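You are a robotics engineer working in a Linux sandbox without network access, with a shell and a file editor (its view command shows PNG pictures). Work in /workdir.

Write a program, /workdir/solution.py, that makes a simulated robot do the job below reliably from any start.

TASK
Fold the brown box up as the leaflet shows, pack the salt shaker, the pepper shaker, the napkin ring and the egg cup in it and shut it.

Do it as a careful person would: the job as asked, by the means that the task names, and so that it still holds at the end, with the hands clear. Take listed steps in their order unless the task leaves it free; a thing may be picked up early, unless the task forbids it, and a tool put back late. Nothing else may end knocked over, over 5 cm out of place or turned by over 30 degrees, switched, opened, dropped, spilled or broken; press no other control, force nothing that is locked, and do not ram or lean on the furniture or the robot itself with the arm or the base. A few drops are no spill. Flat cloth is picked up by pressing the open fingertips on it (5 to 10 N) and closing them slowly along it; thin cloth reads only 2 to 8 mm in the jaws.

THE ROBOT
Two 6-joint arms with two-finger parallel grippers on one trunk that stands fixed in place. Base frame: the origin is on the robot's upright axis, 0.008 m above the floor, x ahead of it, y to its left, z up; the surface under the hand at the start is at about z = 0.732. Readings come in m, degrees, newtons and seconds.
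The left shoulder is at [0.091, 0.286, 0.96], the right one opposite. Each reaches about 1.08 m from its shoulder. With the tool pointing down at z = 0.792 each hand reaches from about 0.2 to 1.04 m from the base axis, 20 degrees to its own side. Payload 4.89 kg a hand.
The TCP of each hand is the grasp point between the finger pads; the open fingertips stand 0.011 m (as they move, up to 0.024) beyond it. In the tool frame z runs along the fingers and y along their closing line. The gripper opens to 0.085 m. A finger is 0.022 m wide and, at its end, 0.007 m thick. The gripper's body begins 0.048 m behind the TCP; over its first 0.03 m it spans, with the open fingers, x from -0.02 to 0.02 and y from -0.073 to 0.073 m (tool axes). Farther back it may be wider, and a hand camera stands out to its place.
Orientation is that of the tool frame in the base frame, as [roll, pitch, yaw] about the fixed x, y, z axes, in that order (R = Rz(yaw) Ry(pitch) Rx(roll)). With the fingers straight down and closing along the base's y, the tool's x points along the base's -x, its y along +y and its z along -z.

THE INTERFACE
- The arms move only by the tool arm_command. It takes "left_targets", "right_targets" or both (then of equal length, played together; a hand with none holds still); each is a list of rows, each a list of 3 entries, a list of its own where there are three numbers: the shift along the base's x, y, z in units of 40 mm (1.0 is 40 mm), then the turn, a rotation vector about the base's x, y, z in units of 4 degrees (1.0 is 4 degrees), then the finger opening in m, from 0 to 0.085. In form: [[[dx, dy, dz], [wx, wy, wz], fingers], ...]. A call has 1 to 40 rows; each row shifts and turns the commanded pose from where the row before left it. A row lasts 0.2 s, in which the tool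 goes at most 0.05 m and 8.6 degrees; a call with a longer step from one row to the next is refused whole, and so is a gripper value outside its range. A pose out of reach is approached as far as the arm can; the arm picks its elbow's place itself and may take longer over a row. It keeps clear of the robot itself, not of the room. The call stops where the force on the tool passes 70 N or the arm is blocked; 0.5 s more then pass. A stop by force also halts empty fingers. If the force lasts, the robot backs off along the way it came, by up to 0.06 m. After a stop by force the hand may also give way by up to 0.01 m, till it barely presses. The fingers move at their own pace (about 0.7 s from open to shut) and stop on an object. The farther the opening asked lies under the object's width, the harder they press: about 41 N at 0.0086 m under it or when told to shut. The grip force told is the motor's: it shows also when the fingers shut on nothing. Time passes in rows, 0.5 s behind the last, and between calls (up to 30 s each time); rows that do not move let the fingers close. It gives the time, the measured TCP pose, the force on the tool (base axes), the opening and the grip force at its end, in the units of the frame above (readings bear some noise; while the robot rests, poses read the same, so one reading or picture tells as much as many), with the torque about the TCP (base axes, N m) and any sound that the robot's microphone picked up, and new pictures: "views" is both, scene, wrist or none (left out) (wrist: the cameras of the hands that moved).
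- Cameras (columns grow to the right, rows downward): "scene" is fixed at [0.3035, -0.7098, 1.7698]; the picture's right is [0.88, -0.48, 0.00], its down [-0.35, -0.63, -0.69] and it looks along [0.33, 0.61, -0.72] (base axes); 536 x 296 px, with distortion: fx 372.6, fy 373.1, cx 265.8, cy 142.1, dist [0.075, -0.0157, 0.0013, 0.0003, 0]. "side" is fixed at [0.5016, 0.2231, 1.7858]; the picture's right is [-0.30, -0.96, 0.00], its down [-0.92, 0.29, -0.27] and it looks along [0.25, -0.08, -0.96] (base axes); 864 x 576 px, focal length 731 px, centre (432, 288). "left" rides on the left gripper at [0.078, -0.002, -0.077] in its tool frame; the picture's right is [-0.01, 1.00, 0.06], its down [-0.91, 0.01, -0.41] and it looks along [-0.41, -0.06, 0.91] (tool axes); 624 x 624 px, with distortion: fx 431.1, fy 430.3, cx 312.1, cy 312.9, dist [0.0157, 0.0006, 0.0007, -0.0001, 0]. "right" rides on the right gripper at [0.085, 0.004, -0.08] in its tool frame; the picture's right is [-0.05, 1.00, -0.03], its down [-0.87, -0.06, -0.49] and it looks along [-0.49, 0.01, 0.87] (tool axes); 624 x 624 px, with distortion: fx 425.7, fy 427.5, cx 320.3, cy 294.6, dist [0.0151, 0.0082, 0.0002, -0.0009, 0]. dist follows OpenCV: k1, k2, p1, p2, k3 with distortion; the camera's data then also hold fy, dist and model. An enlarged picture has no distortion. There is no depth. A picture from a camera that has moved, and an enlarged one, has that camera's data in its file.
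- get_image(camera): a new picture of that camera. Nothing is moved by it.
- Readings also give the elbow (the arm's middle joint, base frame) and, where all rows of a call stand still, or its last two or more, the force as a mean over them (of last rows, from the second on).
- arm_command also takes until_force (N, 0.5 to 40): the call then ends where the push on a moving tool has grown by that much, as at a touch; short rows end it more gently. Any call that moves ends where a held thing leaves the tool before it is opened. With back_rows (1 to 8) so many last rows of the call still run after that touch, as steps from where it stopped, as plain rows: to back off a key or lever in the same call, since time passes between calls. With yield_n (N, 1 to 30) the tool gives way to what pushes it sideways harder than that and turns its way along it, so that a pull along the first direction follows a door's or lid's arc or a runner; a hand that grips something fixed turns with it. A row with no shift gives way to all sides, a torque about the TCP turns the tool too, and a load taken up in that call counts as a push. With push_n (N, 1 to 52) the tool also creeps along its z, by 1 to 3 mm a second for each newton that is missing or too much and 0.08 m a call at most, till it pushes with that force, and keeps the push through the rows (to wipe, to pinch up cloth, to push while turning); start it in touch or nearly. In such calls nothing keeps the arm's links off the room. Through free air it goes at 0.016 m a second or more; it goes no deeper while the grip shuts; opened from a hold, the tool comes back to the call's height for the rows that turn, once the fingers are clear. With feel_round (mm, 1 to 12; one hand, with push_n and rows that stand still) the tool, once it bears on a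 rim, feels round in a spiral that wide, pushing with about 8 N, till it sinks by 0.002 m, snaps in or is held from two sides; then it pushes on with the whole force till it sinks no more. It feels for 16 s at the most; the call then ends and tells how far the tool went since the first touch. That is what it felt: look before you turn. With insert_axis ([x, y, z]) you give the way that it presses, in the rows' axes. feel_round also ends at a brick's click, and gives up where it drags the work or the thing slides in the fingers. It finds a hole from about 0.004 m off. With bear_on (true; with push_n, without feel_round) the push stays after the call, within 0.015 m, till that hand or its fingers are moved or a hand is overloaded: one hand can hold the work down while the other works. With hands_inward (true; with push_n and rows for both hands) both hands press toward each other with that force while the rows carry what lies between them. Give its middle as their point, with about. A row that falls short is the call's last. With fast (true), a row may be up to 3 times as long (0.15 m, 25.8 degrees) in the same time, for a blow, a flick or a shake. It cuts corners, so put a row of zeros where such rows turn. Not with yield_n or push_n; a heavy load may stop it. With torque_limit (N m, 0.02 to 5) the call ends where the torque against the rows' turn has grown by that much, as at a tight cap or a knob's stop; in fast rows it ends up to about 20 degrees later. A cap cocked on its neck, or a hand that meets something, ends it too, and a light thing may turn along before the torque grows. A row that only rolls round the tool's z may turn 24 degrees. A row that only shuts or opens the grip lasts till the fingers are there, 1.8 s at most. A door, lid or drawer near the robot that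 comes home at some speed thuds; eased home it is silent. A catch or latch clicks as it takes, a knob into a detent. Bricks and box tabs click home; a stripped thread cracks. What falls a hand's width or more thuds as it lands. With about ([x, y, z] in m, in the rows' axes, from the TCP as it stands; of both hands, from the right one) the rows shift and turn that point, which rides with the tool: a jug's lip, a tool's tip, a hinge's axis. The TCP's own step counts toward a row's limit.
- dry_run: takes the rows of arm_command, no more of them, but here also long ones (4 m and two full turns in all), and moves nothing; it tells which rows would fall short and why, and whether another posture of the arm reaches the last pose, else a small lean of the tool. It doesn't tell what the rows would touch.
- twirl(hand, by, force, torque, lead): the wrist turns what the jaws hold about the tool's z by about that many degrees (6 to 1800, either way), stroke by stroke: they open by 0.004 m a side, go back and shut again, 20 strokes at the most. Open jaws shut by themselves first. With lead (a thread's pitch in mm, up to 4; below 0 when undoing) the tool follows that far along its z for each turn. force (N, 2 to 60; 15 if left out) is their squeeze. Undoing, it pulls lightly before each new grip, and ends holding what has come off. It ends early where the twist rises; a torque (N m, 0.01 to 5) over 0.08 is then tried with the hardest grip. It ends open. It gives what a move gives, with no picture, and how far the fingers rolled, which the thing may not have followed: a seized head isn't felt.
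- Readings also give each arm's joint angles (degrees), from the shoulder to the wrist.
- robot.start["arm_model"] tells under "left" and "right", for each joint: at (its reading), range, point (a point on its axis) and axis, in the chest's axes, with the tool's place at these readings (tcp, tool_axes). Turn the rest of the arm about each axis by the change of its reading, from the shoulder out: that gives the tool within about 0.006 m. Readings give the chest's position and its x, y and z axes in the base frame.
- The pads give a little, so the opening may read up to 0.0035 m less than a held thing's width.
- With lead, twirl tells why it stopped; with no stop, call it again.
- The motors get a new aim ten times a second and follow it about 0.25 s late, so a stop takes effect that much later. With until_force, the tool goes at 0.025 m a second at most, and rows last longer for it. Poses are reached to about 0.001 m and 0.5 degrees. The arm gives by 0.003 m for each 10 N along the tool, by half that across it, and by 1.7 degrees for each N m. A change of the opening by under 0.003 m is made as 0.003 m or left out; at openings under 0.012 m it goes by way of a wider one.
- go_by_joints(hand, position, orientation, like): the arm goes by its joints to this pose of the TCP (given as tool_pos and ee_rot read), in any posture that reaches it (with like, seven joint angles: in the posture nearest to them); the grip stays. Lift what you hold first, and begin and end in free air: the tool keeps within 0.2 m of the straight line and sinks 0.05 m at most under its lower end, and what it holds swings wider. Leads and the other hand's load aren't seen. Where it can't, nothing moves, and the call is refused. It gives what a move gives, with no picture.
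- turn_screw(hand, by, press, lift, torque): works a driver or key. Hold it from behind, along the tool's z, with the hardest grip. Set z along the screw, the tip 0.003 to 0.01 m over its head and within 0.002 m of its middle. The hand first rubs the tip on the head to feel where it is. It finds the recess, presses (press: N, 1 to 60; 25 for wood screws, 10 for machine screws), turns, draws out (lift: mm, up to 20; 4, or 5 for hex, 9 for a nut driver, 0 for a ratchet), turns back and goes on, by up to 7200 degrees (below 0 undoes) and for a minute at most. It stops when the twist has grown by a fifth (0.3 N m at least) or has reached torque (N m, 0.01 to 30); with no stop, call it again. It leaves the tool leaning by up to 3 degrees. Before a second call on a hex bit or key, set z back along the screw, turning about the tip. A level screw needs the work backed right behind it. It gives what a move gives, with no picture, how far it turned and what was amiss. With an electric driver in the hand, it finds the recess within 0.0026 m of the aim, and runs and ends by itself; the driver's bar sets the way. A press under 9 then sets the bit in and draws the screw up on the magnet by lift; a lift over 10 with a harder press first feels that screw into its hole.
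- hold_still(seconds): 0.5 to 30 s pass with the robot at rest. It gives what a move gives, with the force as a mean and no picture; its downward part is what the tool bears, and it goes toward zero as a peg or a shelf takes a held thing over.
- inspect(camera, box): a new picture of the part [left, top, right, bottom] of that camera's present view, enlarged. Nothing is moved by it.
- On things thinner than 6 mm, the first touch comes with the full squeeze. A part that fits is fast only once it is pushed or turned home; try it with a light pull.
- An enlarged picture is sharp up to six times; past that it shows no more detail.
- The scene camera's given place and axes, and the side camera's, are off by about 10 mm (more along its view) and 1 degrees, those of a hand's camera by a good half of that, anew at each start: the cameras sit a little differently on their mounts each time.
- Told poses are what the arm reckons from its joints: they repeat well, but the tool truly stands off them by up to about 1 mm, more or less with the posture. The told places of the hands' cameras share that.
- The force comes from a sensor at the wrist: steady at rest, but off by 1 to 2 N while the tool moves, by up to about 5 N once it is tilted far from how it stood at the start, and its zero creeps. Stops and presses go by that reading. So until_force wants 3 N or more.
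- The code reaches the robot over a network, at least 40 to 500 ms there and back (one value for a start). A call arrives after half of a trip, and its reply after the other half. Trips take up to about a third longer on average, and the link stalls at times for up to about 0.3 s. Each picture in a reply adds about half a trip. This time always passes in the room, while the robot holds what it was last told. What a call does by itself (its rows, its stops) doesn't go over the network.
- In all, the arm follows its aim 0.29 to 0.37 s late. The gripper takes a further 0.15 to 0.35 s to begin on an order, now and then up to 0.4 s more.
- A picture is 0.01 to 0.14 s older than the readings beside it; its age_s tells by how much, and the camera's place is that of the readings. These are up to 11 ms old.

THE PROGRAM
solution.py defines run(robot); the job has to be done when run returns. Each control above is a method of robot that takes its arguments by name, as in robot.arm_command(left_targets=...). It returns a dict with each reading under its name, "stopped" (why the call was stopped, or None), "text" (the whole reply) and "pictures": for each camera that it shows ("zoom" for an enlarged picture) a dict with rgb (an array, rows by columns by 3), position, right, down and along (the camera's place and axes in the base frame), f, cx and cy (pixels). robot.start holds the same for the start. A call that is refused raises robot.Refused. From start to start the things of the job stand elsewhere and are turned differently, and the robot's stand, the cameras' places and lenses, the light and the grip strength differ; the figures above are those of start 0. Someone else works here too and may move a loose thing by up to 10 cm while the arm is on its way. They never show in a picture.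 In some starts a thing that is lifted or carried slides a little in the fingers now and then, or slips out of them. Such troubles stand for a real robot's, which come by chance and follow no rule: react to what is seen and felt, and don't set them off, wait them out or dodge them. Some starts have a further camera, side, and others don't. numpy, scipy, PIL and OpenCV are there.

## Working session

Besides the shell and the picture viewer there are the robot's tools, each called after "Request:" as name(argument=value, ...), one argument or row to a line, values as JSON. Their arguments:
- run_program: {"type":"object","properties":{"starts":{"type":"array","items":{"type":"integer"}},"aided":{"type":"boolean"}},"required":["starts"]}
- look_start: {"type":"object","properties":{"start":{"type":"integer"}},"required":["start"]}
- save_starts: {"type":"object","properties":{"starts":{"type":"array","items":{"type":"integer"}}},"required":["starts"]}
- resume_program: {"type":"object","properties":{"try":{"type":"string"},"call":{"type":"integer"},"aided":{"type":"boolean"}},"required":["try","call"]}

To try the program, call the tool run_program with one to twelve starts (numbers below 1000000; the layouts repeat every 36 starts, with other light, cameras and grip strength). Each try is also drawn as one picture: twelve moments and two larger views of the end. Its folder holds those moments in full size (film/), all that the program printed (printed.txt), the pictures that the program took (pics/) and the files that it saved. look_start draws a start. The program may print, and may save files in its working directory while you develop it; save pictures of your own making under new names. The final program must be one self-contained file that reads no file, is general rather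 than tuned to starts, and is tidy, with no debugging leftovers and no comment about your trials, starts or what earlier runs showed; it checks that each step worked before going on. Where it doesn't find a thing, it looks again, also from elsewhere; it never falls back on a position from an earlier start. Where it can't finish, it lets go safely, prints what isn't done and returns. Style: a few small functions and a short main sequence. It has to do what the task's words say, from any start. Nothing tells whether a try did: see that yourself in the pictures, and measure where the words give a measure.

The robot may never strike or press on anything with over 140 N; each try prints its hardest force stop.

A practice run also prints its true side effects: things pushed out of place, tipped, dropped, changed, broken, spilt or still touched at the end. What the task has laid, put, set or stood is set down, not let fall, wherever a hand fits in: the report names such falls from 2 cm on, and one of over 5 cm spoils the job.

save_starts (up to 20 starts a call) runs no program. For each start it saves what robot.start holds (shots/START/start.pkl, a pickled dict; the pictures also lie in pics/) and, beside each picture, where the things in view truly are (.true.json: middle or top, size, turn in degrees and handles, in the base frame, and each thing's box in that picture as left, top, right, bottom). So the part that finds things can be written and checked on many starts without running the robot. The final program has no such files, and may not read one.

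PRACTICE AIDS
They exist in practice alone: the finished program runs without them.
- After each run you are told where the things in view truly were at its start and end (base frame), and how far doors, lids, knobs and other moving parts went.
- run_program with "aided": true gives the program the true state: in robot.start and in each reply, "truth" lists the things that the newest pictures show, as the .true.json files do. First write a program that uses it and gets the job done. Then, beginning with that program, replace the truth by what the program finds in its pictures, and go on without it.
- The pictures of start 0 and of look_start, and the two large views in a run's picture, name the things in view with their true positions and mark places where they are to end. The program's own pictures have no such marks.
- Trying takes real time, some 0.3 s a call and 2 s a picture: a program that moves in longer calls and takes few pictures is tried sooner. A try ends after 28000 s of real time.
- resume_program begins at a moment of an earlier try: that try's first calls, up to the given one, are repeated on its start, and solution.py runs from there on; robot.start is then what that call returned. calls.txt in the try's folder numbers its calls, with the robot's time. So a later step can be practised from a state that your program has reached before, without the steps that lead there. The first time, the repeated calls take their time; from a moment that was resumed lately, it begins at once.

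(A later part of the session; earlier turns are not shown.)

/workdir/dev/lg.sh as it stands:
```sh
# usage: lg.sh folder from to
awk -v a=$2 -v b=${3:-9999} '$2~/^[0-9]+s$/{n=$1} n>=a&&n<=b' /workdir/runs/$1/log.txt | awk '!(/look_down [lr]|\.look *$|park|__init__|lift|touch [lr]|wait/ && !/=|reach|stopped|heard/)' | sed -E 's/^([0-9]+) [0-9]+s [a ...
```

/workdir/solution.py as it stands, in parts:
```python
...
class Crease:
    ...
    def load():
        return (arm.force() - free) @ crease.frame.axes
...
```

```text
truly, at the start (base frame, m): brown box middle [0.699, 0.036, 0.742], turned 107.0 degrees; salt shaker middle [0.775, 0.515, 0.762], turned -61.0 degrees; brown box inside top [0.697, 0.035, 0.744], turned 107.0 degrees; pepper shaker middle [0.686, 0.347, 0.762], turned -118.0 degrees; napkin ring middle [0.915, 0.405, 0.756], turned 62.0 degrees; egg cup middle [0.705, 0.401, 0.759], turned 90.0 degrees; brown box back wall middle [0.59, 0.003, 0.742], turned to -0.0 degrees (shut 90.0, open 0.0); brown box lid middle [0.487, -0.029, 0.742], turned to 0.0 degrees (shut 90.0, open 0.0); brown box left back ear middle [0.625, -0.11, 0.742], turned to 0.0 degrees (shut 90.0, open 0.0); brown box left lid wing middle [0.515, -0.133, 0.742], turned to 0.0 degrees (shut 90.0, open 0.0); brown box right lid wing middle [0.452, 0.073, 0.742], turned to 0.0 degrees (shut 90.0, open 0.0); brown box right back ear middle [0.557, 0.116, 0.742], turned to 0.0 degrees (shut 90.0, open 0.0); brown box lid flap middle [0.388, -0.059, 0.742], turned to 0.0 degrees (shut 90.0, open 0.0); brown box left side middle [0.733, -0.077, 0.742], turned to 0.0 degrees (shut 90.0, open 0.0); brown box right side middle [0.664, 0.149, 0.742], turned to 0.0 degrees (shut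 90.0, open 0.0); brown box front wall middle [0.807, 0.069, 0.742], turned to -0.0 degrees (shut 90.0, open 0.0)
truly, at the end (base frame, m): brown box middle [0.565, 0.001, 0.742], turned 87.0 degrees; salt shaker middle [0.527, 0.037, 0.765], turned -32.0 degrees; brown box inside top [0.563, 0.001, 0.744], turned 87.0 degrees; pepper shaker middle [0.585, -0.035, 0.765], turned -118.0 degrees; napkin ring middle [0.584, 0.033, 0.759], turned 48.0 degrees; egg cup middle [0.526, -0.03, 0.762], turned 120.0 degrees; brown box left lid wing middle [0.557, -0.084, 0.774], turned to 94.9 degrees (shut 90.0, open 0.0); brown box right lid wing middle [0.565, 0.086, 0.774], turned to 95.9 degrees (shut 90.0, open 0.0); brown box left side middle [0.561, -0.09, 0.769], turned to 89.3 degrees (shut 90.0, open 0.0); brown box right side middle [0.569, 0.093, 0.769], turned to 90.5 degrees (shut 90.0, open 0.0); brown box lid middle [0.558, 0.002, 0.795], turned to 92.7 degrees (shut 90.0, open 0.0); brown box right back ear middle [0.484, 0.067, 0.769], turned to 89.5 degrees (shut 90.0, open 0.0); brown box left back ear middle [0.479, -0.057, 0.769], turned to 89.6 degrees (shut 90.0, open 0.0); brown box left front ear middle [0.645, -0.065, 0.769], turned to 89.6 degrees (shut 90.0, open 0.0); brown box back wall middle [0.477, 0.005, 0.769], turned to 87.7 degrees (shut 90.0, open 0.0); brown box wall top middle [0.648, -0.002, 0.796], turned to 84.3 degrees (shut 90.0, open 0.0)
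truly, parts that move: brown box back wall turns from 90 (shut) to 0 (open) degrees: -0 at the start, -1.6 to 90.5 on the way, 87.7 at the end; brown box lid turns from 90 (shut) to 0 (open) degrees: 0 at the start, -1.9 to 92.7 on the way, 92.7 at the end; brown box left back ear turns from 90 (shut) to 0 (open) degrees: 0 at the start, -28.3 to 146.5 on the way, 89.6 at the end; brown box left lid wing turns from 90 (shut) to 0 (open) degrees: 0 at the start, 0 to 159.9 on the way, 94.9 at the end; brown box right lid wing turns from 90 (shut) to 0 (open) degrees: 0 at the start, 0 to 161.1 on the way, 95.9 at the end; brown box right back ear turns from 90 (shut) to 0 (open) degrees: 0 at the start, -32.4 to 147.7 on the way, 89.5 at the end; brown box lid flap turns from 90 (shut) to 0 (open) degrees: 0 at the start, 0 to 101 on the way, 87.1 at the end; brown box left side turns from 90 (shut) to 0 (open) degrees: 0 at the start, 0 to 147 on the way, 89.3 at the end

start 50034: the program ran to its end; ended at 901 s after 430 calls; force stops 0; side effects: none; picture: runs/057_start50034/film.png
truly, at the start (base frame, m): brown box middle [0.8, -0.104, 0.74], turned 165.0 degrees; salt shaker middle [0.939, 0.167, 0.76], turned -116.0 degrees; brown box inside top [0.799, -0.105, 0.742], turned 165.0 degrees; pepper shaker middle [0.866, 0.284, 0.76], turned -157.0 degrees; napkin ring middle [1.041, 0.118, 0.753], turned 62.0 degrees; egg cup middle [0.68, 0.21, 0.76], turned -93.0 degrees; brown box right lid wing middle [0.639, -0.294, 0.74], turned to 0.0 degrees (shut 90.0, open 0.0); brown box right back ear middle [0.657, -0.183, 0.74], turned to 0.0 degrees (shut 90.0, open 0.0); brown box lid middle [0.744, -0.318, 0.74], turned to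 0.0 degrees (shut 90.0, open 0.0); brown box right side middle [0.685, -0.074, 0.74], turned to 0.0 degrees (shut 90.0, open 0.0); brown box back wall middle [0.771, -0.213, 0.74], turned to -0.0 degrees (shut 90.0, open 0.0); brown box lid flap middle [0.718, -0.418, 0.74], turned to 0.0 degrees (shut 90.0, open 0.0); brown box right front ear middle [0.714, 0.035, 0.74], turned to -0.0 degrees (shut 90.0, open 0.0); brown box left lid wing middle [0.847, -0.348, 0.74], turned to 0.0 degrees (shut 90.0, open 0.0); brown box left back ear middle [0.886, -0.242, 0.74], turned to 0.0 degrees (shut 90.0, open 0.0); brown box inner wall middle [0.843, 0.063, 0.74], turned to -0.0 degrees (shut 90.0, open 0.0)
truly, at the end (base frame, m): brown box middle [0.578, -0.031, 0.74], turned 87.0 degrees; salt shaker middle [0.599, -0.062, 0.763], turned 20.0 degrees; brown box inside top [0.576, -0.031, 0.742], turned 87.0 degrees; pepper shaker middle [0.541, 0.006, 0.763], turned -127.0 degrees; napkin ring middle [0.531, -0.07, 0.756], turned -48.0 degrees; egg cup middle [0.601, 0.004, 0.763], turned -64.0 degrees; brown box left lid wing middle [0.57, -0.116, 0.772], turned to 95.1 degrees (shut 90.0, open 0.0); brown box right lid wing middle [0.579, 0.054, 0.772], turned to 95.3 degrees (shut 90.0, open 0.0); brown box left side middle [0.573, -0.123, 0.767], turned to 89.4 degrees (shut 90.0, open 0.0); brown box right side middle [0.583, 0.06, 0.767], turned to 90.2 degrees (shut 90.0, open 0.0); brown box right back ear middle [0.498, 0.036, 0.767], turned to 89.5 degrees (shut 90.0, open 0.0); brown box lid middle [0.571, -0.031, 0.793], turned to 92.9 degrees (shut 90.0, open 0.0); brown box left back ear middle [0.491, -0.089, 0.767], turned to 89.6 degrees (shut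 90.0, open 0.0); brown box back wall middle [0.491, -0.026, 0.767], turned to 87.7 degrees (shut 90.0, open 0.0); brown box left front ear middle [0.658, -0.098, 0.767], turned to 89.6 degrees (shut 90.0, open 0.0); brown box wall top middle [0.662, -0.036, 0.794], turned to 81.0 degrees (shut 90.0, open 0.0)
truly, parts that move: brown box right lid wing turns from 90 (shut) to 0 (open) degrees: 0 at the start, 0 to 160.3 on the way, 95.3 at the end; brown box right back ear turns from 90 (shut) to 0 (open) degrees: 0 at the start, -36.5 to 148.4 on the way, 89.5 at the end; brown box lid turns from 90 (shut) to 0 (open) degrees: 0 at the start, -1.7 to 92.9 on the way, 92.9 at the end; brown box right side turns from 90 (shut) to 0 (open) degrees: 0 at the start, 0 to 148.8 on the way, 90.2 at the end; brown box back wall turns from 90 (shut) to 0 (open) degrees: -0 at the start, -1.7 to 90.5 on the way, 87.7 at the end; brown box lid flap turns from 90 (shut) to 0 (open) degrees: 0 at the start, 0 to 103.4 on the way, 86.9 at the end; brown box right front ear turns from 90 (shut) to 0 (open) degrees: -0 at the start, -36.5 to 145.1 on the way, 89.6 at the end; brown box left lid wing turns from 90 (shut) to 0 (open) degrees: 0 at the start, 0 to 160.8 on the way, 95.1 at the end

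start 50037: the program ran to its end; ended at 830 s after 387 calls; force stops 0; side effects: none; picture: runs/057_start50037/film.png
truly, at the start (base frame, m): brown box middle [0.663, -0.038, 0.735], turned 146.0 degrees; salt shaker middle [0.698, 0.286, 0.754], turned -14.0 degrees; brown box inside top [0.663, -0.04, 0.736], turned 146.0 degrees; pepper shaker middle [0.617, 0.36, 0.754], turned 43.0 degrees; napkin ring middle [0.811, 0.317, 0.747], turned -162.0 degrees; egg cup middle [0.775, 0.203, 0.754], turned 161.0 degrees; brown box right back ear middle [0.503, -0.067, 0.735], turned to 0.0 degrees (shut 90.0, open 0.0); brown box back wall middle [0.601, -0.133, 0.735], turned to -0.0 degrees (shut 90.0, open 0.0); brown box right side middle [0.565, 0.027, 0.735], turned to 0.0 degrees (shut 90.0, open 0.0); brown box right lid wing middle [0.45, -0.166, 0.735], turned to 0.0 degrees (shut 90.0, open 0.0); brown box lid middle [0.541, -0.223, 0.735], turned to 0.0 degrees (shut 90.0, open 0.0); brown box left back ear middle [0.7, -0.197, 0.735], turned to 0.0 degrees (shut 90.0, open 0.0); brown box right front ear middle [0.627, 0.121, 0.735], turned to -0.0 degrees (shut 90.0, open 0.0); brown box front wall middle [0.726, 0.056, 0.735], turned to -0.0 degrees (shut 90.0, open 0.0); brown box left side middle [0.762, -0.103, 0.735], turned to 0.0 degrees (shut 90.0, open 0.0); brown box left lid wing middle [0.629, -0.285, 0.735], turned to 0.0 degrees (shut 90.0, open 0.0)
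truly, at the end (base frame, m): brown box middle [0.57, -0.008, 0.735], turned 87.0 degrees; salt shaker middle [0.589, -0.044, 0.757], turned 27.0 degrees; brown box inside top [0.568, -0.007, 0.736], turned 87.0 degrees; pepper shaker middle [0.592, 0.026, 0.757], turned 68.0 degrees; napkin ring middle [0.525, -0.043, 0.75], turned -114.0 degrees; egg cup middle [0.529, 0.029, 0.757], turned 160.0 degrees; brown box left lid wing middle [0.561, -0.092, 0.767], turned to 95.4 degrees (shut 90.0, open 0.0); brown box right lid wing middle [0.571, 0.077, 0.767], turned to 96.1 degrees (shut 90.0, open 0.0); brown box left side middle [0.565, -0.099, 0.761], turned to 89.3 degrees (shut 90.0, open 0.0); brown box right side middle [0.575, 0.084, 0.761], turned to 90.2 degrees (shut 90.0, open 0.0); brown box lid middle [0.563, -0.007, 0.787], turned to 92.7 degrees (shut 90.0, open 0.0); brown box right back ear middle [0.49, 0.059, 0.761], turned to 89.5 degrees (shut 90.0, open 0.0); brown box left back ear middle [0.483, -0.065, 0.762], turned to 89.7 degrees (shut 90.0, open 0.0); brown box left front ear middle [0.65, -0.075, 0.762], turned to 89.6 degrees (shut 90.0, open 0.0); brown box wall top middle [0.653, -0.012, 0.789], turned to 78.7 degrees (shut 90.0, open 0.0); brown box back wall middle [0.482, -0.003, 0.761], turned to 87.7 degrees (shut 90.0, open 0.0)
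truly, parts that move: brown box right back ear turns from 90 (shut) to 0 (open) degrees: 0 at the start, -42.5 to 145.9 on the way, 89.5 at the end; brown box back wall turns from 90 (shut) to 0 (open) degrees: -0 at the start, -1 to 90.5 on the way, 87.7 at the end; brown box right side turns from 90 (shut) to 0 (open) degrees: 0 at the start, 0 to 150.2 on the way, 90.2 at the end; brown box right lid wing turns from 90 (shut) to 0 (open) degrees: 0 at the start, 0 to 161.9 on the way, 96.1 at the end; brown box lid turns from 90 (shut) to 0 (open) degrees: 0 at the start, -1.8 to 92.7 on the way, 92.7 at the end; brown box left back ear turns from 90 (shut) to 0 (open) degrees: 0 at the start, -36.7 to 145.8 on the way, 89.7 at the end; brown box right front ear turns from 90 (shut) to 0 (open) degrees: -0 at the start, -42.5 to 144.4 on the way, 89.6 at the end; brown box front wall turns from 90 (shut) to 0 (open) degrees: -0 at the start, -0 to 90.7 on the way, 89.6 at the end
```

```bash
cd /workdir && cat dev/seq.py dev/t21.py dev/un.py && python dev/seq.py 057
```

```text
# compact call sequence of the packing part of unaided runs
import sys,glob,re
for d in sorted(glob.glob(f'/workdir/runs/{sys.argv[1]}*')):
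    s=''.join({'get_image':'I','arm_command':'a','hold_still':'h'}.get(l.split()[3],'?') for l in open(d+'/calls.txt'))
    surveys=[m.start()+1 for m in re.finditer('aIIaIIaIIaII(aII)?',s)]
    single=[m.start()+2 for m in re.finditer('(?=aIa)',s)]
    print(d[-10:],len(s),'4-view looks at',surveys,'single looks',[c for c in single if c>len(s)-170 and c>270], open(d+'/printed.txt').read()[:150])
import sys,glob,cv2,numpy as np
def pics(f):
    C=[int(l.split()[0]) for l in open(f'../runs/{f}/calls.txt') if 'get_image' in l]
    P=sorted(p for p in glob.glob(f'../runs/{f}/pics/*.png') if '/000_' not in p); return dict(zip(C,P))
ims=[]
for a in sys.argv[1:]:
    f,lo,hi=a.split(':')
    for c,p in pics(f).items():
        if int(lo)<=c<=int(hi):
            i=cv2.imread(p); cv2.putText(i,f'{f[-5:]} {c}',(10,50),0,1.6,(0,0,255),4); ims.append(cv2.resize(i,(375,375),interpolation=cv2.INTER_AREA))
while len(ims)%4: ims.append(ims[0]*0)
cv2.imwrite('a.png',np.vstack([np.hstack(ims[i:i+4]) for i in range(0,len(ims),4)]))
# views of an unaided run (no replies.pkl)
from off import *
import json
class U:
    def __init__(s,f):
        s.f=f; C=[int(l.split()[0]) for l in open(f'../runs/{f}/calls.txt') if 'get_image' in l]
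        P=sorted(p for p in glob.glob(f'../runs/{f}/pics/*.png') if '/000_' not in p); s.P=dict(zip(C,P)); s.C=C
        st={h+k:v for h in('left','right') for k,v in(('_tool_pos',[0,0,0]),('_ee_rot',[0,0,0]),('_width',.085))}
        s.rig=Rig(types.SimpleNamespace(start=st)); s.rel={}
        for c in C[:2]:
            h,p,A,x=s.pic(s.P[c]); sd=1 if h=='left' else -1; s.rel[h]=(A.T@(vec(420,190*sd,1120)-x),A.T@hand(180))
        sc=s.sc=Scene.__new__(Scene); sc.views=[s.view(f'../runs/{f}/pics/000_{h}.png') for h in('left','right')]+[s.view(c) for c in C[:8]]; sc.read(740,10)
    def pic(s,f):
        p=json.load(open(f[:-3]+'json')); p['rgb']=cv2.imread(f)[...,::-1]
        return f.split('_')[-1][:-4],p,np.array([p[k] for k in('right','down','along')]).T,np.array(p['position'])*1000
    def view(s,c,gap=85):
        h,p,A,x=s.pic(s.P.get(c,c)); v=View(getattr(s.rig,h),p); v.pose=Pose(x+A@s.rel[h][0],A@s.rel[h][1],gap); v.c=c; return v
def show(v,name):
    i=v.picture['rgb'][...,::-1].copy(); m=v.thing_mask(name); i[m>0]=(255,0,255); cv2.putText(i,str(v.c)[-12:],(10,40),0,1.3,(0,0,255),3); return i
start50004 404 4-view looks at [3, 46] single looks [297, 299, 316, 318, 328, 330, 347, 349, 369, 371] 
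start50007 388 4-view looks at [3, 46] single looks [296, 298, 315, 317, 334, 336, 353, 355] 
start50010 398 4-view looks at [3, 57] single looks [306, 308, 325, 327, 344, 346, 363, 365] 
start50013 386 4-view looks at [3, 46] single looks [294, 296, 313, 315, 332, 334, 351, 353] 
start50016 393 4-view looks at [3, 56] single looks [301, 303, 320, 322, 339, 341, 358, 360] 
start50019 388 4-view looks at [3, 46] single looks [296, 298, 315, 317, 334, 336, 353, 355] 
start50022 385 4-view looks at [3, 46] single looks [293, 295, 312, 314, 331, 333, 350, 352] 
start50025 419 4-view looks at [3, 77] single looks [327, 329, 346, 348, 365, 367, 384, 386] 
start50028 415 4-view looks at [3, 46, 343] single looks [292, 294, 311, 313, 330, 332, 361, 363, 380, 382] 
start50031 422 4-view looks at [3, 46, 350] single looks [299, 301, 318, 320, 337, 339, 368, 370, 387, 389] 
start50034 430 4-view looks at [3, 57, 320] single looks [307, 309, 338, 340, 357, 359, 376, 378, 395, 397] 
start50037 387 4-view looks at [3, 47] single looks [295, 297, 314, 316, 333, 335, 352, 354] 
```

```bash
cd /workdir/dev && python t21.py 057_start50004:316:330 057_start50028:330:342 057_start50028:361:361 057_start50031:337:349 057_start50031:368:368 057_start50034:307:319 057_start50034:338:338 057_start50013:364:366
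```

```text
(no output)
```

View /workdir/dev/a.png

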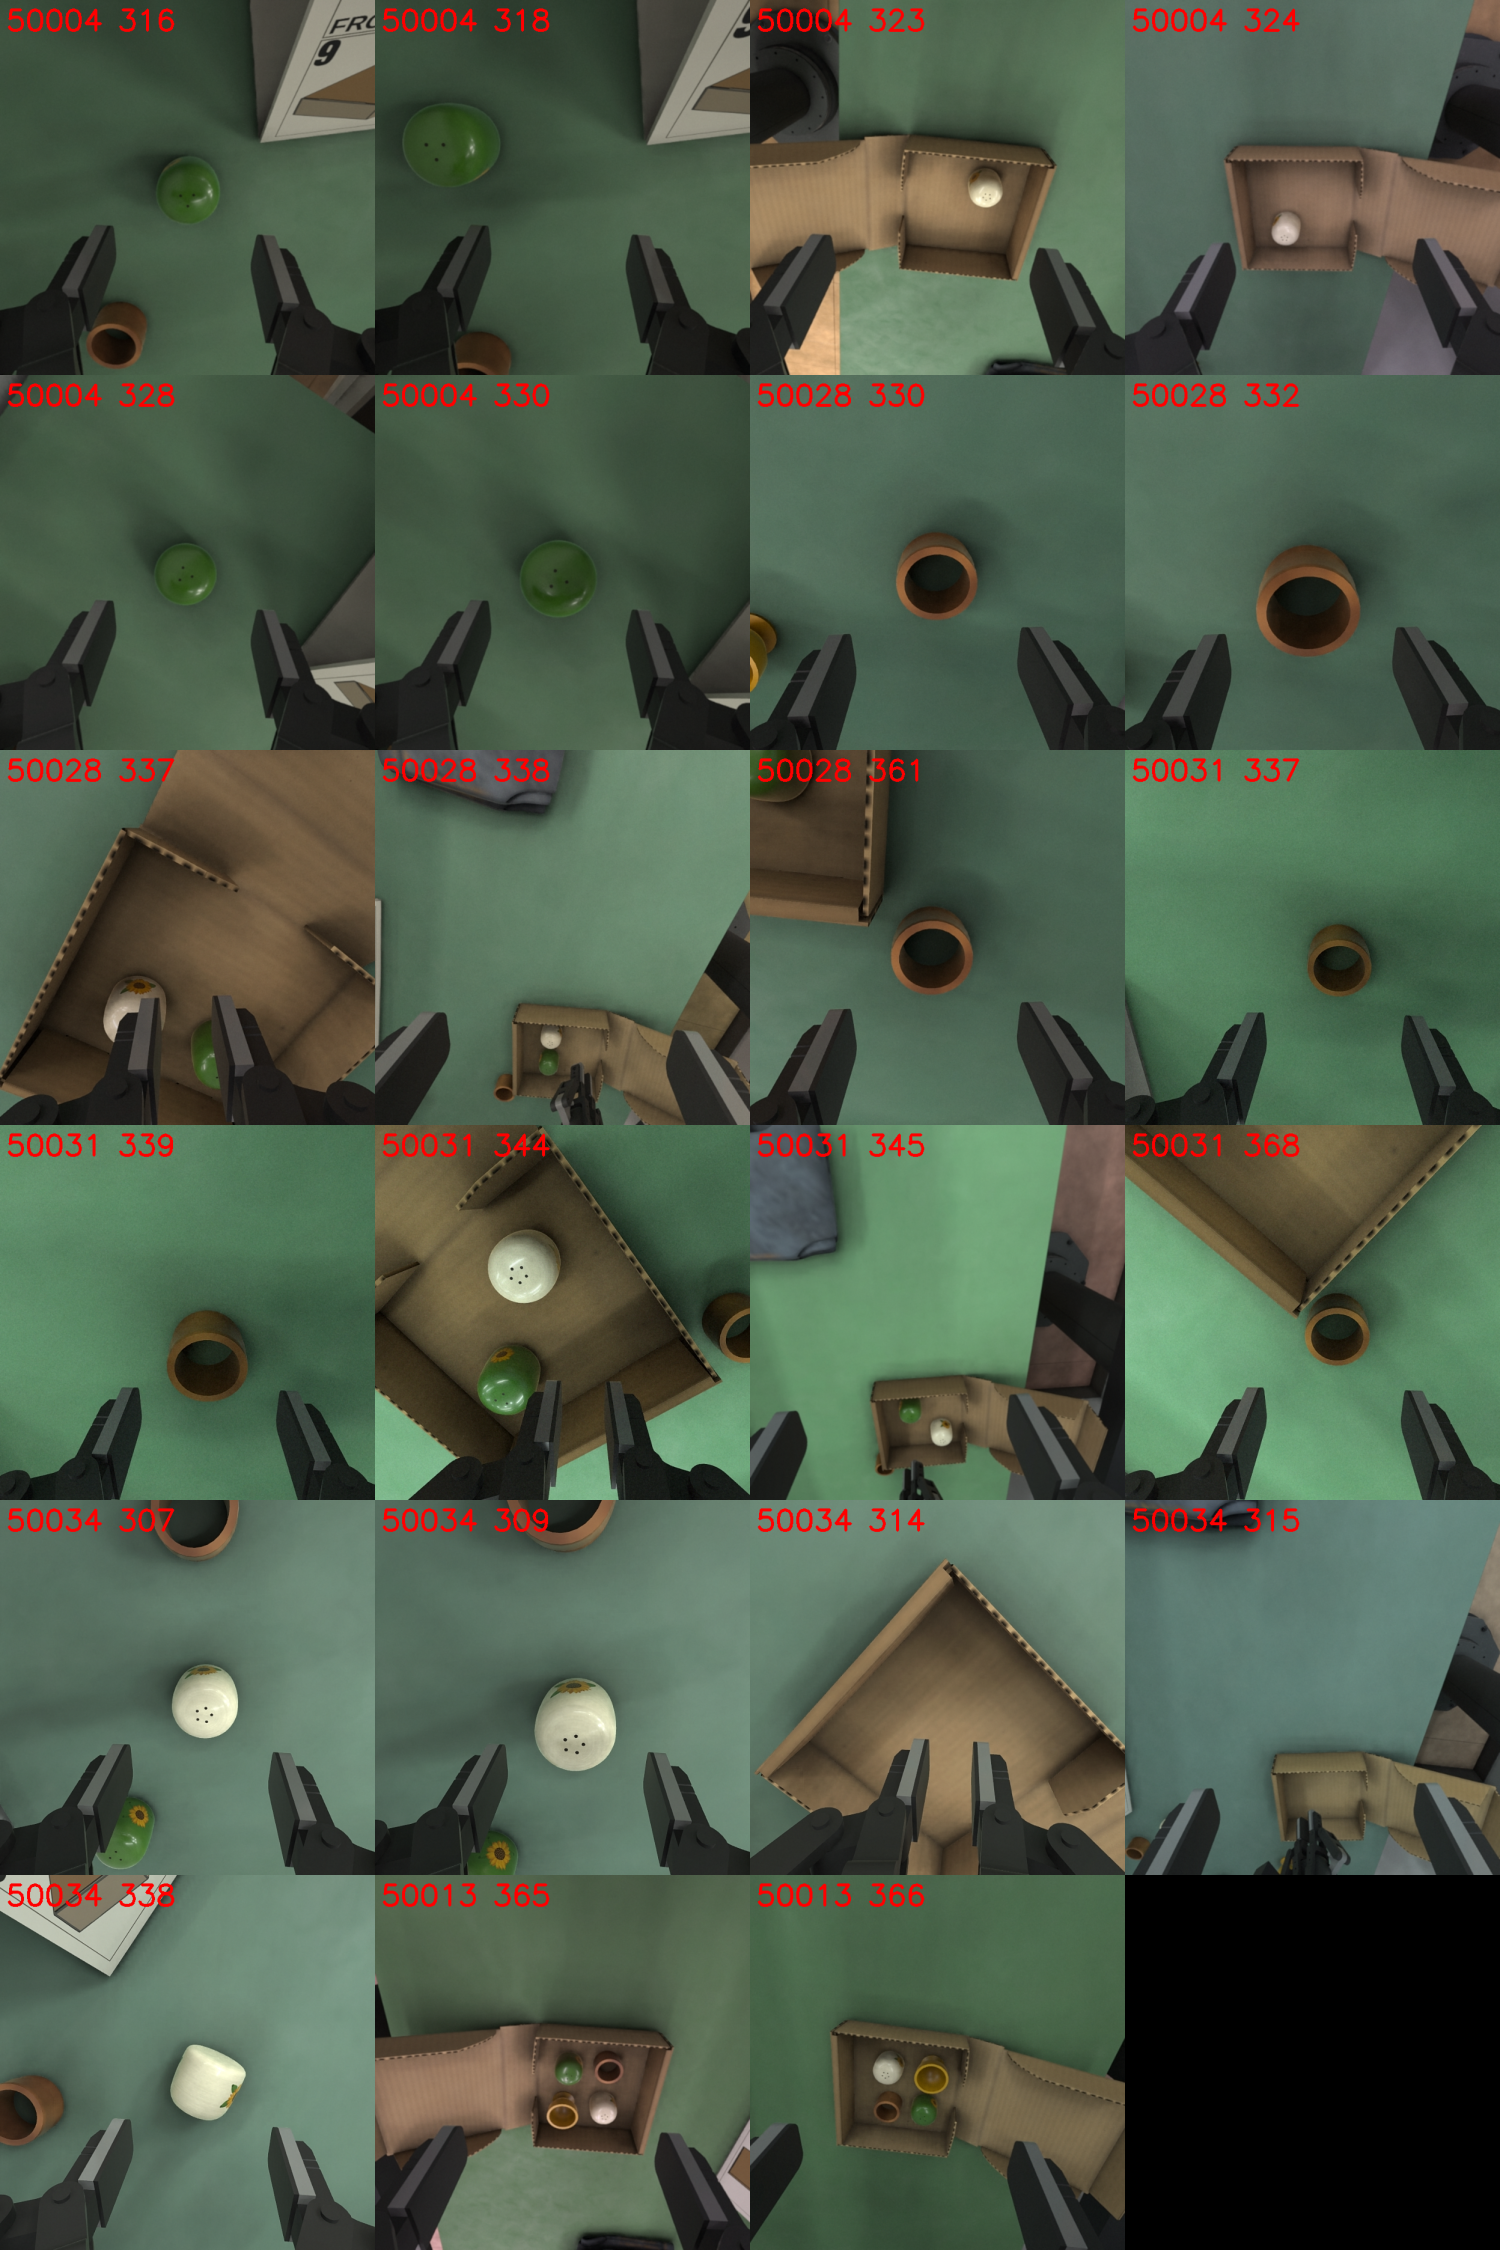

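```bash
cd /workdir && cp dev/wrapper.py solution.py && cat solution.py
```

```text
import sys; sys.path.insert(0,'/workdir/dev')
import sol
from proxy import wrap
run=wrap(sol.run)
```

Request:
run_program(
  starts=[50028,50031,50034,40052],
  aided=true,
)

```text
start 50028: the program ran to its end; ended at 918 s after 419 calls; force stops 0; side effects: none; picture: runs/058_start50028/film.png
truly, at the start (base frame, m): brown box middle [0.683, 0.053, 0.739], turned 128.0 degrees; salt shaker middle [0.946, 0.293, 0.757], turned -71.0 degrees; brown box inside top [0.682, 0.052, 0.741], turned 128.0 degrees; pepper shaker middle [0.71, 0.431, 0.757], turned 94.0 degrees; napkin ring middle [0.863, 0.3, 0.753], turned 5.0 degrees; egg cup middle [0.911, 0.167, 0.756], turned 109.0 degrees; brown box back wall middle [0.594, -0.017, 0.739], turned to -0.0 degrees (shut 90.0, open 0.0); brown box lid middle [0.51, -0.084, 0.739], turned to 0.0 degrees (shut 90.0, open 0.0); brown box right back ear middle [0.522, 0.076, 0.739], turned to 0.0 degrees (shut 90.0, open 0.0); brown box right lid wing middle [0.44, -0.002, 0.739], turned to 0.0 degrees (shut 90.0, open 0.0); brown box left back ear middle [0.668, -0.109, 0.739], turned to 0.0 degrees (shut 90.0, open 0.0); brown box left lid wing middle [0.574, -0.17, 0.739], turned to 0.0 degrees (shut 90.0, open 0.0); brown box lid flap middle [0.429, -0.148, 0.739], turned to 0.0 degrees (shut 90.0, open 0.0); brown box right side middle [0.61, 0.146, 0.739], turned to 0.0 degrees (shut 90.0, open 0.0); brown box left side middle [0.757, -0.039, 0.739], turned to 0.0 degrees (shut 90.0, open 0.0); brown box front wall middle [0.772, 0.124, 0.739], turned to -0.0 degrees (shut 90.0, open 0.0)
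truly, at the end (base frame, m): brown box middle [0.57, 0.004, 0.739], turned 87.0 degrees; salt shaker middle [0.588, -0.032, 0.76], turned 0.0 degrees; brown box inside top [0.568, 0.004, 0.741], turned 87.0 degrees; pepper shaker middle [0.592, 0.037, 0.76], turned 79.0 degrees; napkin ring middle [0.528, -0.031, 0.756], turned 34.0 degrees; egg cup middle [0.531, 0.041, 0.759], turned 108.0 degrees; brown box left lid wing middle [0.562, -0.082, 0.771], turned to 94.2 degrees (shut 90.0, open 0.0); brown box right lid wing middle [0.57, 0.089, 0.771], turned to 95.2 degrees (shut 90.0, open 0.0); brown box left side middle [0.566, -0.088, 0.766], turned to 89.3 degrees (shut 90.0, open 0.0); brown box right side middle [0.574, 0.095, 0.766], turned to 90.1 degrees (shut 90.0, open 0.0); brown box right back ear middle [0.489, 0.069, 0.766], turned to 89.5 degrees (shut 90.0, open 0.0); brown box lid middle [0.562, 0.004, 0.792], turned to 92.6 degrees (shut 90.0, open 0.0); brown box left back ear middle [0.484, -0.055, 0.766], turned to 89.7 degrees (shut 90.0, open 0.0); brown box back wall middle [0.482, 0.007, 0.766], turned to 87.6 degrees (shut 90.0, open 0.0); brown box left front ear middle [0.65, -0.062, 0.766], turned to 89.6 degrees (shut 90.0, open 0.0); brown box wall top middle [0.653, 0.0, 0.793], turned to 79.3 degrees (shut 90.0, open 0.0)
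truly, parts that move: brown box back wall turns from 90 (shut) to 0 (open) degrees: -0 at the start, -1.1 to 90.5 on the way, 87.6 at the end; brown box lid turns from 90 (shut) to 0 (open) degrees: 0 at the start, -1.6 to 92.6 on the way, 92.6 at the end; brown box right back ear turns from 90 (shut) to 0 (open) degrees: 0 at the start, -31 to 147.1 on the way, 89.5 at the end; brown box right lid wing turns from 90 (shut) to 0 (open) degrees: 0 at the start, 0 to 160.1 on the way, 95.2 at the end; brown box left back ear turns from 90 (shut) to 0 (open) degrees: 0 at the start, -30.5 to 145.6 on the way, 89.7 at the end; brown box left lid wing turns from 90 (shut) to 0 (open) degrees: 0 at the start, 0 to 158.8 on the way, 94.2 at the end; brown box lid flap turns from 90 (shut) to 0 (open) degrees: 0 at the start, 0 to 100.8 on the way, 87.1 at the end; brown box right side turns from 90 (shut) to 0 (open) degrees: 0 at the start, 0 to 147.5 on the way, 90.1 at the end

start 50031: the program ran to its end; ended at 839 s after 389 calls; force stops 0; side effects: none; picture: runs/058_start50031/film.png
truly, at the start (base frame, m): brown box middle [0.699, 0.036, 0.742], turned 107.0 degrees; salt shaker middle [0.775, 0.515, 0.762], turned -61.0 degrees; brown box inside top [0.697, 0.035, 0.744], turned 107.0 degrees; pepper shaker middle [0.686, 0.347, 0.762], turned -118.0 degrees; napkin ring middle [0.915, 0.405, 0.756], turned 62.0 degrees; egg cup middle [0.705, 0.401, 0.759], turned 90.0 degrees; brown box back wall middle [0.59, 0.003, 0.742], turned to -0.0 degrees (shut 90.0, open 0.0); brown box lid middle [0.487, -0.029, 0.742], turned to 0.0 degrees (shut 90.0, open 0.0); brown box left back ear middle [0.625, -0.11, 0.742], turned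 to 0.0 degrees (shut 90.0, open 0.0); brown box left lid wing middle [0.515, -0.133, 0.742], turned to 0.0 degrees (shut 90.0, open 0.0); brown box right lid wing middle [0.452, 0.073, 0.742], turned to 0.0 degrees (shut 90.0, open 0.0); brown box right back ear middle [0.557, 0.116, 0.742], turned to 0.0 degrees (shut 90.0, open 0.0); brown box lid flap middle [0.388, -0.059, 0.742], turned to 0.0 degrees (shut 90.0, open 0.0); brown box left side middle [0.733, -0.077, 0.742], turned to 0.0 degrees (shut 90.0, open 0.0); brown box right side middle [0.664, 0.149, 0.742], turned to 0.0 degrees (shut 90.0, open 0.0); brown box front wall middle [0.807, 0.069, 0.742], turned to -0.0 degrees (shut 90.0, open 0.0)
truly, at the end (base frame, m): brown box middle [0.564, 0.002, 0.742], turned 87.0 degrees; salt shaker middle [0.589, 0.036, 0.765], turned -86.0 degrees; brown box inside top [0.563, 0.002, 0.744], turned 87.0 degrees; pepper shaker middle [0.585, -0.034, 0.765], turned -123.0 degrees; napkin ring middle [0.52, -0.032, 0.759], turned 92.0 degrees; egg cup middle [0.529, 0.039, 0.762], turned 89.0 degrees; brown box left lid wing middle [0.556, -0.083, 0.774], turned to 94.5 degrees (shut 90.0, open 0.0); brown box right lid wing middle [0.565, 0.087, 0.774], turned to 95.1 degrees (shut 90.0, open 0.0); brown box left side middle [0.559, -0.09, 0.769], turned to 89.3 degrees (shut 90.0, open 0.0); brown box right side middle [0.569, 0.093, 0.769], turned to 90.2 degrees (shut 90.0, open 0.0); brown box right back ear middle [0.484, 0.068, 0.769], turned to 89.5 degrees (shut 90.0, open 0.0); brown box lid middle [0.557, 0.002, 0.795], turned to 92.7 degrees (shut 90.0, open 0.0); brown box left back ear middle [0.478, -0.056, 0.769], turned to 89.7 degrees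 (shut 90.0, open 0.0); brown box left front ear middle [0.644, -0.065, 0.769], turned to 89.6 degrees (shut 90.0, open 0.0); brown box back wall middle [0.477, 0.007, 0.769], turned to 87.7 degrees (shut 90.0, open 0.0); brown box wall top middle [0.648, -0.002, 0.796], turned to 79.1 degrees (shut 90.0, open 0.0)
truly, parts that move: brown box back wall turns from 90 (shut) to 0 (open) degrees: -0 at the start, -1.4 to 90.5 on the way, 87.7 at the end; brown box lid turns from 90 (shut) to 0 (open) degrees: 0 at the start, -2.1 to 92.7 on the way, 92.7 at the end; brown box left back ear turns from 90 (shut) to 0 (open) degrees: 0 at the start, -35.2 to 147.4 on the way, 89.7 at the end; brown box left lid wing turns from 90 (shut) to 0 (open) degrees: 0 at the start, 0 to 159.1 on the way, 94.5 at the end; brown box right lid wing turns from 90 (shut) to 0 (open) degrees: 0 at the start, 0 to 159.7 on the way, 95.1 at the end; brown box right back ear turns from 90 (shut) to 0 (open) degrees: 0 at the start, -32.9 to 149.4 on the way, 89.5 at the end; brown box lid flap turns from 90 (shut) to 0 (open) degrees: 0 at the start, 0 to 100.3 on the way, 87.1 at the end; brown box left side turns from 90 (shut) to 0 (open) degrees: 0 at the start, 0 to 148.5 on the way, 89.3 at the end

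start 50034: the program ran to its end; ended at 856 s after 399 calls; force stops 0; side effects: none; picture: runs/058_start50034/film.png
truly, at the start (base frame, m): brown box middle [0.8, -0.104, 0.74], turned 165.0 degrees; salt shaker middle [0.939, 0.167, 0.76], turned -116.0 degrees; brown box inside top [0.799, -0.105, 0.742], turned 165.0 degrees; pepper shaker middle [0.866, 0.284, 0.76], turned -157.0 degrees; napkin ring middle [1.041, 0.118, 0.753], turned 62.0 degrees; egg cup middle [0.68, 0.21, 0.76], turned -93.0 degrees; brown box right lid wing middle [0.639, -0.294, 0.74], turned to 0.0 degrees (shut 90.0, open 0.0); brown box right back ear middle [0.657, -0.183, 0.74], turned to 0.0 degrees (shut 90.0, open 0.0); brown box lid middle [0.744, -0.318, 0.74], turned to 0.0 degrees (shut 90.0, open 0.0); brown box right side middle [0.685, -0.074, 0.74], turned to 0.0 degrees (shut 90.0, open 0.0); brown box back wall middle [0.771, -0.213, 0.74], turned to -0.0 degrees (shut 90.0, open 0.0); brown box lid flap middle [0.718, -0.418, 0.74], turned to 0.0 degrees (shut 90.0, open 0.0); brown box right front ear middle [0.714, 0.035, 0.74], turned to -0.0 degrees (shut 90.0, open 0.0); brown box left lid wing middle [0.847, -0.348, 0.74], turned to 0.0 degrees (shut 90.0, open 0.0); brown box left back ear middle [0.886, -0.242, 0.74], turned to 0.0 degrees (shut 90.0, open 0.0); brown box inner wall middle [0.843, 0.063, 0.74], turned to -0.0 degrees (shut 90.0, open 0.0)
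truly, at the end (base frame, m): brown box middle [0.579, -0.033, 0.74], turned 87.0 degrees; salt shaker middle [0.598, -0.067, 0.763], turned -135.0 degrees; brown box inside top [0.577, -0.032, 0.742], turned 87.0 degrees; pepper shaker middle [0.542, 0.005, 0.763], turned -127.0 degrees; napkin ring middle [0.531, -0.073, 0.756], turned -48.0 degrees; egg cup middle [0.602, 0.002, 0.763], turned -100.0 degrees; brown box left lid wing middle [0.571, -0.117, 0.772], turned to 95.9 degrees (shut 90.0, open 0.0); brown box right lid wing middle [0.58, 0.052, 0.772], turned to 96.1 degrees (shut 90.0, open 0.0); brown box left side middle [0.574, -0.124, 0.767], turned to 89.3 degrees (shut 90.0, open 0.0); brown box right side middle [0.584, 0.059, 0.767], turned to 90.1 degrees (shut 90.0, open 0.0); brown box lid middle [0.572, -0.032, 0.793], turned to 92.7 degrees (shut 90.0, open 0.0); brown box right back ear middle [0.499, 0.034, 0.767], turned to 89.5 degrees (shut 90.0, open 0.0); brown box left back ear middle [0.492, -0.091, 0.767], turned to 89.6 degrees (shut 90.0, open 0.0); brown box left front ear middle [0.659, -0.099, 0.767], turned to 89.6 degrees (shut 90.0, open 0.0); brown box wall top middle [0.662, -0.037, 0.794], turned to 82.4 degrees (shut 90.0, open 0.0); brown box back wall middle [0.491, -0.028, 0.767], turned to 87.7 degrees (shut 90.0, open 0.0)
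truly, parts that move: brown box right lid wing turns from 90 (shut) to 0 (open) degrees: 0 at the start, 0 to 161.6 on the way, 96.1 at the end; brown box right back ear turns from 90 (shut) to 0 (open) degrees: 0 at the start, -33.8 to 148.5 on the way, 89.5 at the end; brown box lid turns from 90 (shut) to 0 (open) degrees: 0 at the start, -1.8 to 92.7 on the way, 92.7 at the end; brown box right side turns from 90 (shut) to 0 (open) degrees: 0 at the start, 0 to 148.1 on the way, 90.1 at the end; brown box back wall turns from 90 (shut) to 0 (open) degrees: -0 at the start, -1.7 to 90.5 on the way, 87.7 at the end; brown box lid flap turns from 90 (shut) to 0 (open) degrees: 0 at the start, 0 to 101.9 on the way, 87.1 at the end; brown box right front ear turns from 90 (shut) to 0 (open) degrees: -0 at the start, -33.8 to 146.4 on the way, 89.6 at the end; brown box left lid wing turns from 90 (shut) to 0 (open) degrees: 0 at the start, 0 to 161.8 on the way, 95.9 at the end

start 40052: the program ran to its end; ended at 790 s after 386 calls; force stops 0; side effects: none; picture: runs/058_start40052/film.png
truly, at the start (base frame, m): brown box middle [0.629, 0.131, 0.748], turned 138.0 degrees; salt shaker middle [0.827, 0.282, 0.767], turned 37.0 degrees; brown box inside top [0.628, 0.13, 0.75], turned 138.0 degrees; pepper shaker middle [0.688, 0.423, 0.767], turned -17.0 degrees; napkin ring middle [0.924, 0.38, 0.76], turned -115.0 degrees; egg cup middle [0.919, 0.297, 0.767], turned -86.0 degrees; brown box left lid wing middle [0.558, -0.108, 0.748], turned to 0.0 degrees (shut 90.0, open 0.0); brown box lid middle [0.48, -0.033, 0.748], turned to 0.0 degrees (shut 90.0, open 0.0); brown box left back ear middle [0.641, -0.031, 0.748],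 turned to 0.0 degrees (shut 90.0, open 0.0); brown box back wall middle [0.553, 0.047, 0.748], turned to -0.0 degrees (shut 90.0, open 0.0); brown box lid flap middle [0.411, -0.11, 0.748], turned to 0.0 degrees (shut 90.0, open 0.0); brown box right lid wing middle [0.398, 0.036, 0.748], turned to 0.0 degrees (shut 90.0, open 0.0); brown box left side middle [0.716, 0.052, 0.748], turned to 0.0 degrees (shut 90.0, open 0.0); brown box right back ear middle [0.466, 0.127, 0.748], turned to 0.0 degrees (shut 90.0, open 0.0); brown box right side middle [0.541, 0.21, 0.748], turned to 0.0 degrees (shut 90.0, open 0.0); brown box right front ear middle [0.616, 0.294, 0.748], turned to -0.0 degrees (shut 90.0, open 0.0)
truly, at the end (base frame, m): brown box middle [0.572, 0.008, 0.748], turned 87.0 degrees; salt shaker middle [0.589, -0.032, 0.77], turned 75.0 degrees; brown box inside top [0.57, 0.008, 0.75], turned 87.0 degrees; pepper shaker middle [0.529, 0.044, 0.77], turned 22.0 degrees; napkin ring middle [0.567, 0.071, 0.763], turned 162.0 degrees; egg cup middle [0.529, -0.026, 0.77], turned -125.0 degrees; brown box left lid wing middle [0.563, -0.076, 0.779], turned to 96.7 degrees (shut 90.0, open 0.0); brown box right lid wing middle [0.572, 0.095, 0.779], turned to 89.8 degrees (shut 90.0, open 0.0); brown box left side middle [0.567, -0.083, 0.775], turned to 89.5 degrees (shut 90.0, open 0.0); brown box right side middle [0.576, 0.1, 0.775], turned to 90.0 degrees (shut 90.0, open 0.0); brown box right back ear middle [0.491, 0.075, 0.775], turned to 89.5 degrees (shut 90.0, open 0.0); brown box lid middle [0.565, 0.009, 0.799], turned to 93.6 degrees (shut 90.0, open 0.0); brown box left back ear middle [0.485, -0.05, 0.775], turned to 89.6 degrees (shut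 90.0, open 0.0); brown box left front ear middle [0.652, -0.058, 0.775], turned to 89.6 degrees (shut 90.0, open 0.0); brown box back wall middle [0.484, 0.013, 0.775], turned to 87.7 degrees (shut 90.0, open 0.0); brown box wall top middle [0.655, 0.004, 0.802], turned to 78.8 degrees (shut 90.0, open 0.0)
truly, parts that move: brown box left lid wing turns from 90 (shut) to 0 (open) degrees: 0 at the start, 0 to 163.1 on the way, 96.7 at the end; brown box lid turns from 90 (shut) to 0 (open) degrees: 0 at the start, -1.6 to 93.6 on the way, 93.6 at the end; brown box left back ear turns from 90 (shut) to 0 (open) degrees: 0 at the start, -34.6 to 147 on the way, 89.6 at the end; brown box back wall turns from 90 (shut) to 0 (open) degrees: -0 at the start, -1.1 to 90.5 on the way, 87.7 at the end; brown box lid flap turns from 90 (shut) to 0 (open) degrees: 0 at the start, 0 to 100.7 on the way, 86.2 at the end; brown box right lid wing turns from 90 (shut) to 0 (open) degrees: 0 at the start, 0 to 159.9 on the way, 89.8 at the end; brown box left side turns from 90 (shut) to 0 (open) degrees: 0 at the start, 0 to 148.3 on the way, 89.5 at the end; brown box right back ear turns from 90 (shut) to 0 (open) degrees: 0 at the start, -44.9 to 145.3 on the way, 89.5 at the end
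```

```bash
cd /workdir && cp dev/solution_057.py solution.py && cd dev && python - <<'E'
import pickle,numpy as np
from scipy.spatial.transform import Rotation as Rot
np.set_printoptions(precision=1,suppress=True)
for s in (50028,50031,50034):
    R=pickle.load(open(f'../runs/058_start{s}/replies.pkl','rb')); print(s)
    for n,(name,kw,r,st,T) in enumerate(R):
        if st[-2:]==['pick','set_gap'] and r['left_width']<.056:
            for m in (n,n+1):
                r,T=R[m][2],R[m][4]
                A=Rot.from_euler('xyz',r['left_ee_rot'],degrees=True).as_matrix(); p=np.array(r['left_tool_pos'])
                if m==n: k=min(('salt shaker','pepper shaker','napkin ring','egg cup'),key=lambda k:np.linalg.norm(T[k]['centre']-p))
                print(' ',m,k,(T[k]['centre']-p)@A*1000,'w',r['left_width'],'F',r['left_gripper_force'],'lean %.0f'%np.degrees(np.arccos(-A[2,2])),(r['stopped'] or '')[:60])
E
sh lg.sh 058_start40052 364 380 | cut -c1-150
```

```text
50028
  300 salt shaker [-1.1  0.1 15.8] w 0.0408 F 35.7 lean 5 
  301 salt shaker [ 36.   13.9 103.4] w 0.0204 F 0.0 lean 5 stopped in row 24 (left hand): the held thing left the tool;
  331 salt shaker [-0.  -0.4 17. ] w 0.0396 F 35.8 lean 0 
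  332 salt shaker [-0.5  0.3 17.4] w 0.0396 F 35.4 lean 0 
  350 pepper shaker [-0.9 -0.5 16.1] w 0.0408 F 36.3 lean 15 
  351 pepper shaker [-0.9  0.1 16.1] w 0.0408 F 35.9 lean 15 
  369 napkin ring [ 1.2  0.4 16.5] w 0.0456 F 36.0 lean 0 
  370 napkin ring [ 0.9 -0.5 15.9] w 0.0456 F 35.5 lean 0 
  388 egg cup [-0.7 -0.2 22.8] w 0.044 F 35.8 lean 0 
  389 egg cup [-0.3 -0.2 22.2] w 0.044 F 35.9 lean 0 
50031
  301 salt shaker [-2.2 -0.4 16.4] w 0.0425 F 41.0 lean 25 
  302 salt shaker [-1.5 -0.6 16.4] w 0.0425 F 40.8 lean 25 
  320 pepper shaker [-0.3  0.6 16.4] w 0.0445 F 41.1 lean 0 
  321 pepper shaker [-0.4  1.2 16.4] w 0.0445 F 40.4 lean 0 
  339 napkin ring [ 6.6 -0.1 19. ] w 0.0425 F 41.1 lean 0 
  340 napkin ring [ 5.9  0.5 19.6] w 0.0425 F 41.1 lean 0 
  358 egg cup [-1.9 -0.4 25. ] w 0.0422 F 40.9 lean 0 
  359 egg cup [-2.7  0.4 24.4] w 0.0422 F 40.6 lean 0 
50034
  311 salt shaker [ 0.4 -0.2 13.3] w 0.0445 F 33.3 lean 5 
  312 salt shaker [ 0.2 -0.4 12.9] w 0.0445 F 32.4 lean 5 
  330 pepper shaker [ 0.1 -0.2 13.4] w 0.0445 F 32.9 lean 20 
  331 pepper shaker [-0.8 -0.3 13. ] w 0.0445 F 33.4 lean 20 
  349 napkin ring [-3.9 -0.2 14.1] w 0.0467 F 32.9 lean 35 
  350 napkin ring [-4.3  0.4 13.9] w 0.0467 F 33.1 lean 35 
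  368 egg cup [-0.1  0.2 20.8] w 0.0464 F 32.4 lean 0 
  369 egg cup [-0.1  0.1 20.2] w 0.0461 F 33.0 lean 0 
tray [568.4   7.9 745.8] -2.8963256885425293
packed [array([ 21.7, -40.9]), array([-37.7,  34.2]), array([23.4, 36.1]), array([-40.1, -34.9])]
367 bring_lid_over l 240,25,964.2 w0 F0,0,0 r 683,2,855.9 w0 F0,0,-1 
368 bring_lid_over r 668,2,779.5 w0 F1,-1,-1 
369 bring_lid_over l 240,24,783.9 w0 F-1,0,2 lf=60 l=-2 
370 bring_lid_over l 529,10,860.3 w0 F-1,1,4 salt=588,-32,770,75,0 pepper=528,44,770,22,0 napkin=565,71,763,162,0 l=38 lf=58 bw=90 
371 bring_lid_over r 708,1,915.9 w0 F0,0,-1 brown=571,8,748,87,0 lbe=90 rbe=90 
372 bring_lid_over l 522,10,828.0 w0 F0,1,5 l=54 
373 bring_lid_over r 631,5,895.5 w70 F0,0,0 
374 bring_lid_over r 632,5,861.5 w70 F0,0,1 l=61 
375 bring_lid_over l 497,11,857.2 w0 F0,0,2 egg=529,-27,770,-125,0 
376 tuck_lid_in l 434,15,856.1 w85 F0,0,1 
377 tuck_lid_in l 470,13,782.5 w85 F0,1,1 
378 tuck_lid_in r 608,5,812.8 w71 F2,-1,0 brown=569,8,748,87,0 salt=586,-33,770,75,0 egg=526,-27,770,-125,0 bw=87 lf=96 l=82 
379 tuck_lid_in r 615,6,805.5 w70 F1,-1,2 brown=572,8,748,87,0 salt=589,-32,770,75,0 napkin=567,71,763,162,0 egg=529,-26,770,-125,0 l=93 lf=87 
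```

```bash
cd /workdir && cmp solution.py dev/solution_057.py; python -c "print([n%36 for n in range(60013,60049,3)],[n%36 for n in range(70022,70058,3)])"
```

```text
[1, 4, 7, 10, 13, 16, 19, 22, 25, 28, 31, 34] [2, 5, 8, 11, 14, 17, 20, 23, 26, 29, 32, 35]
```

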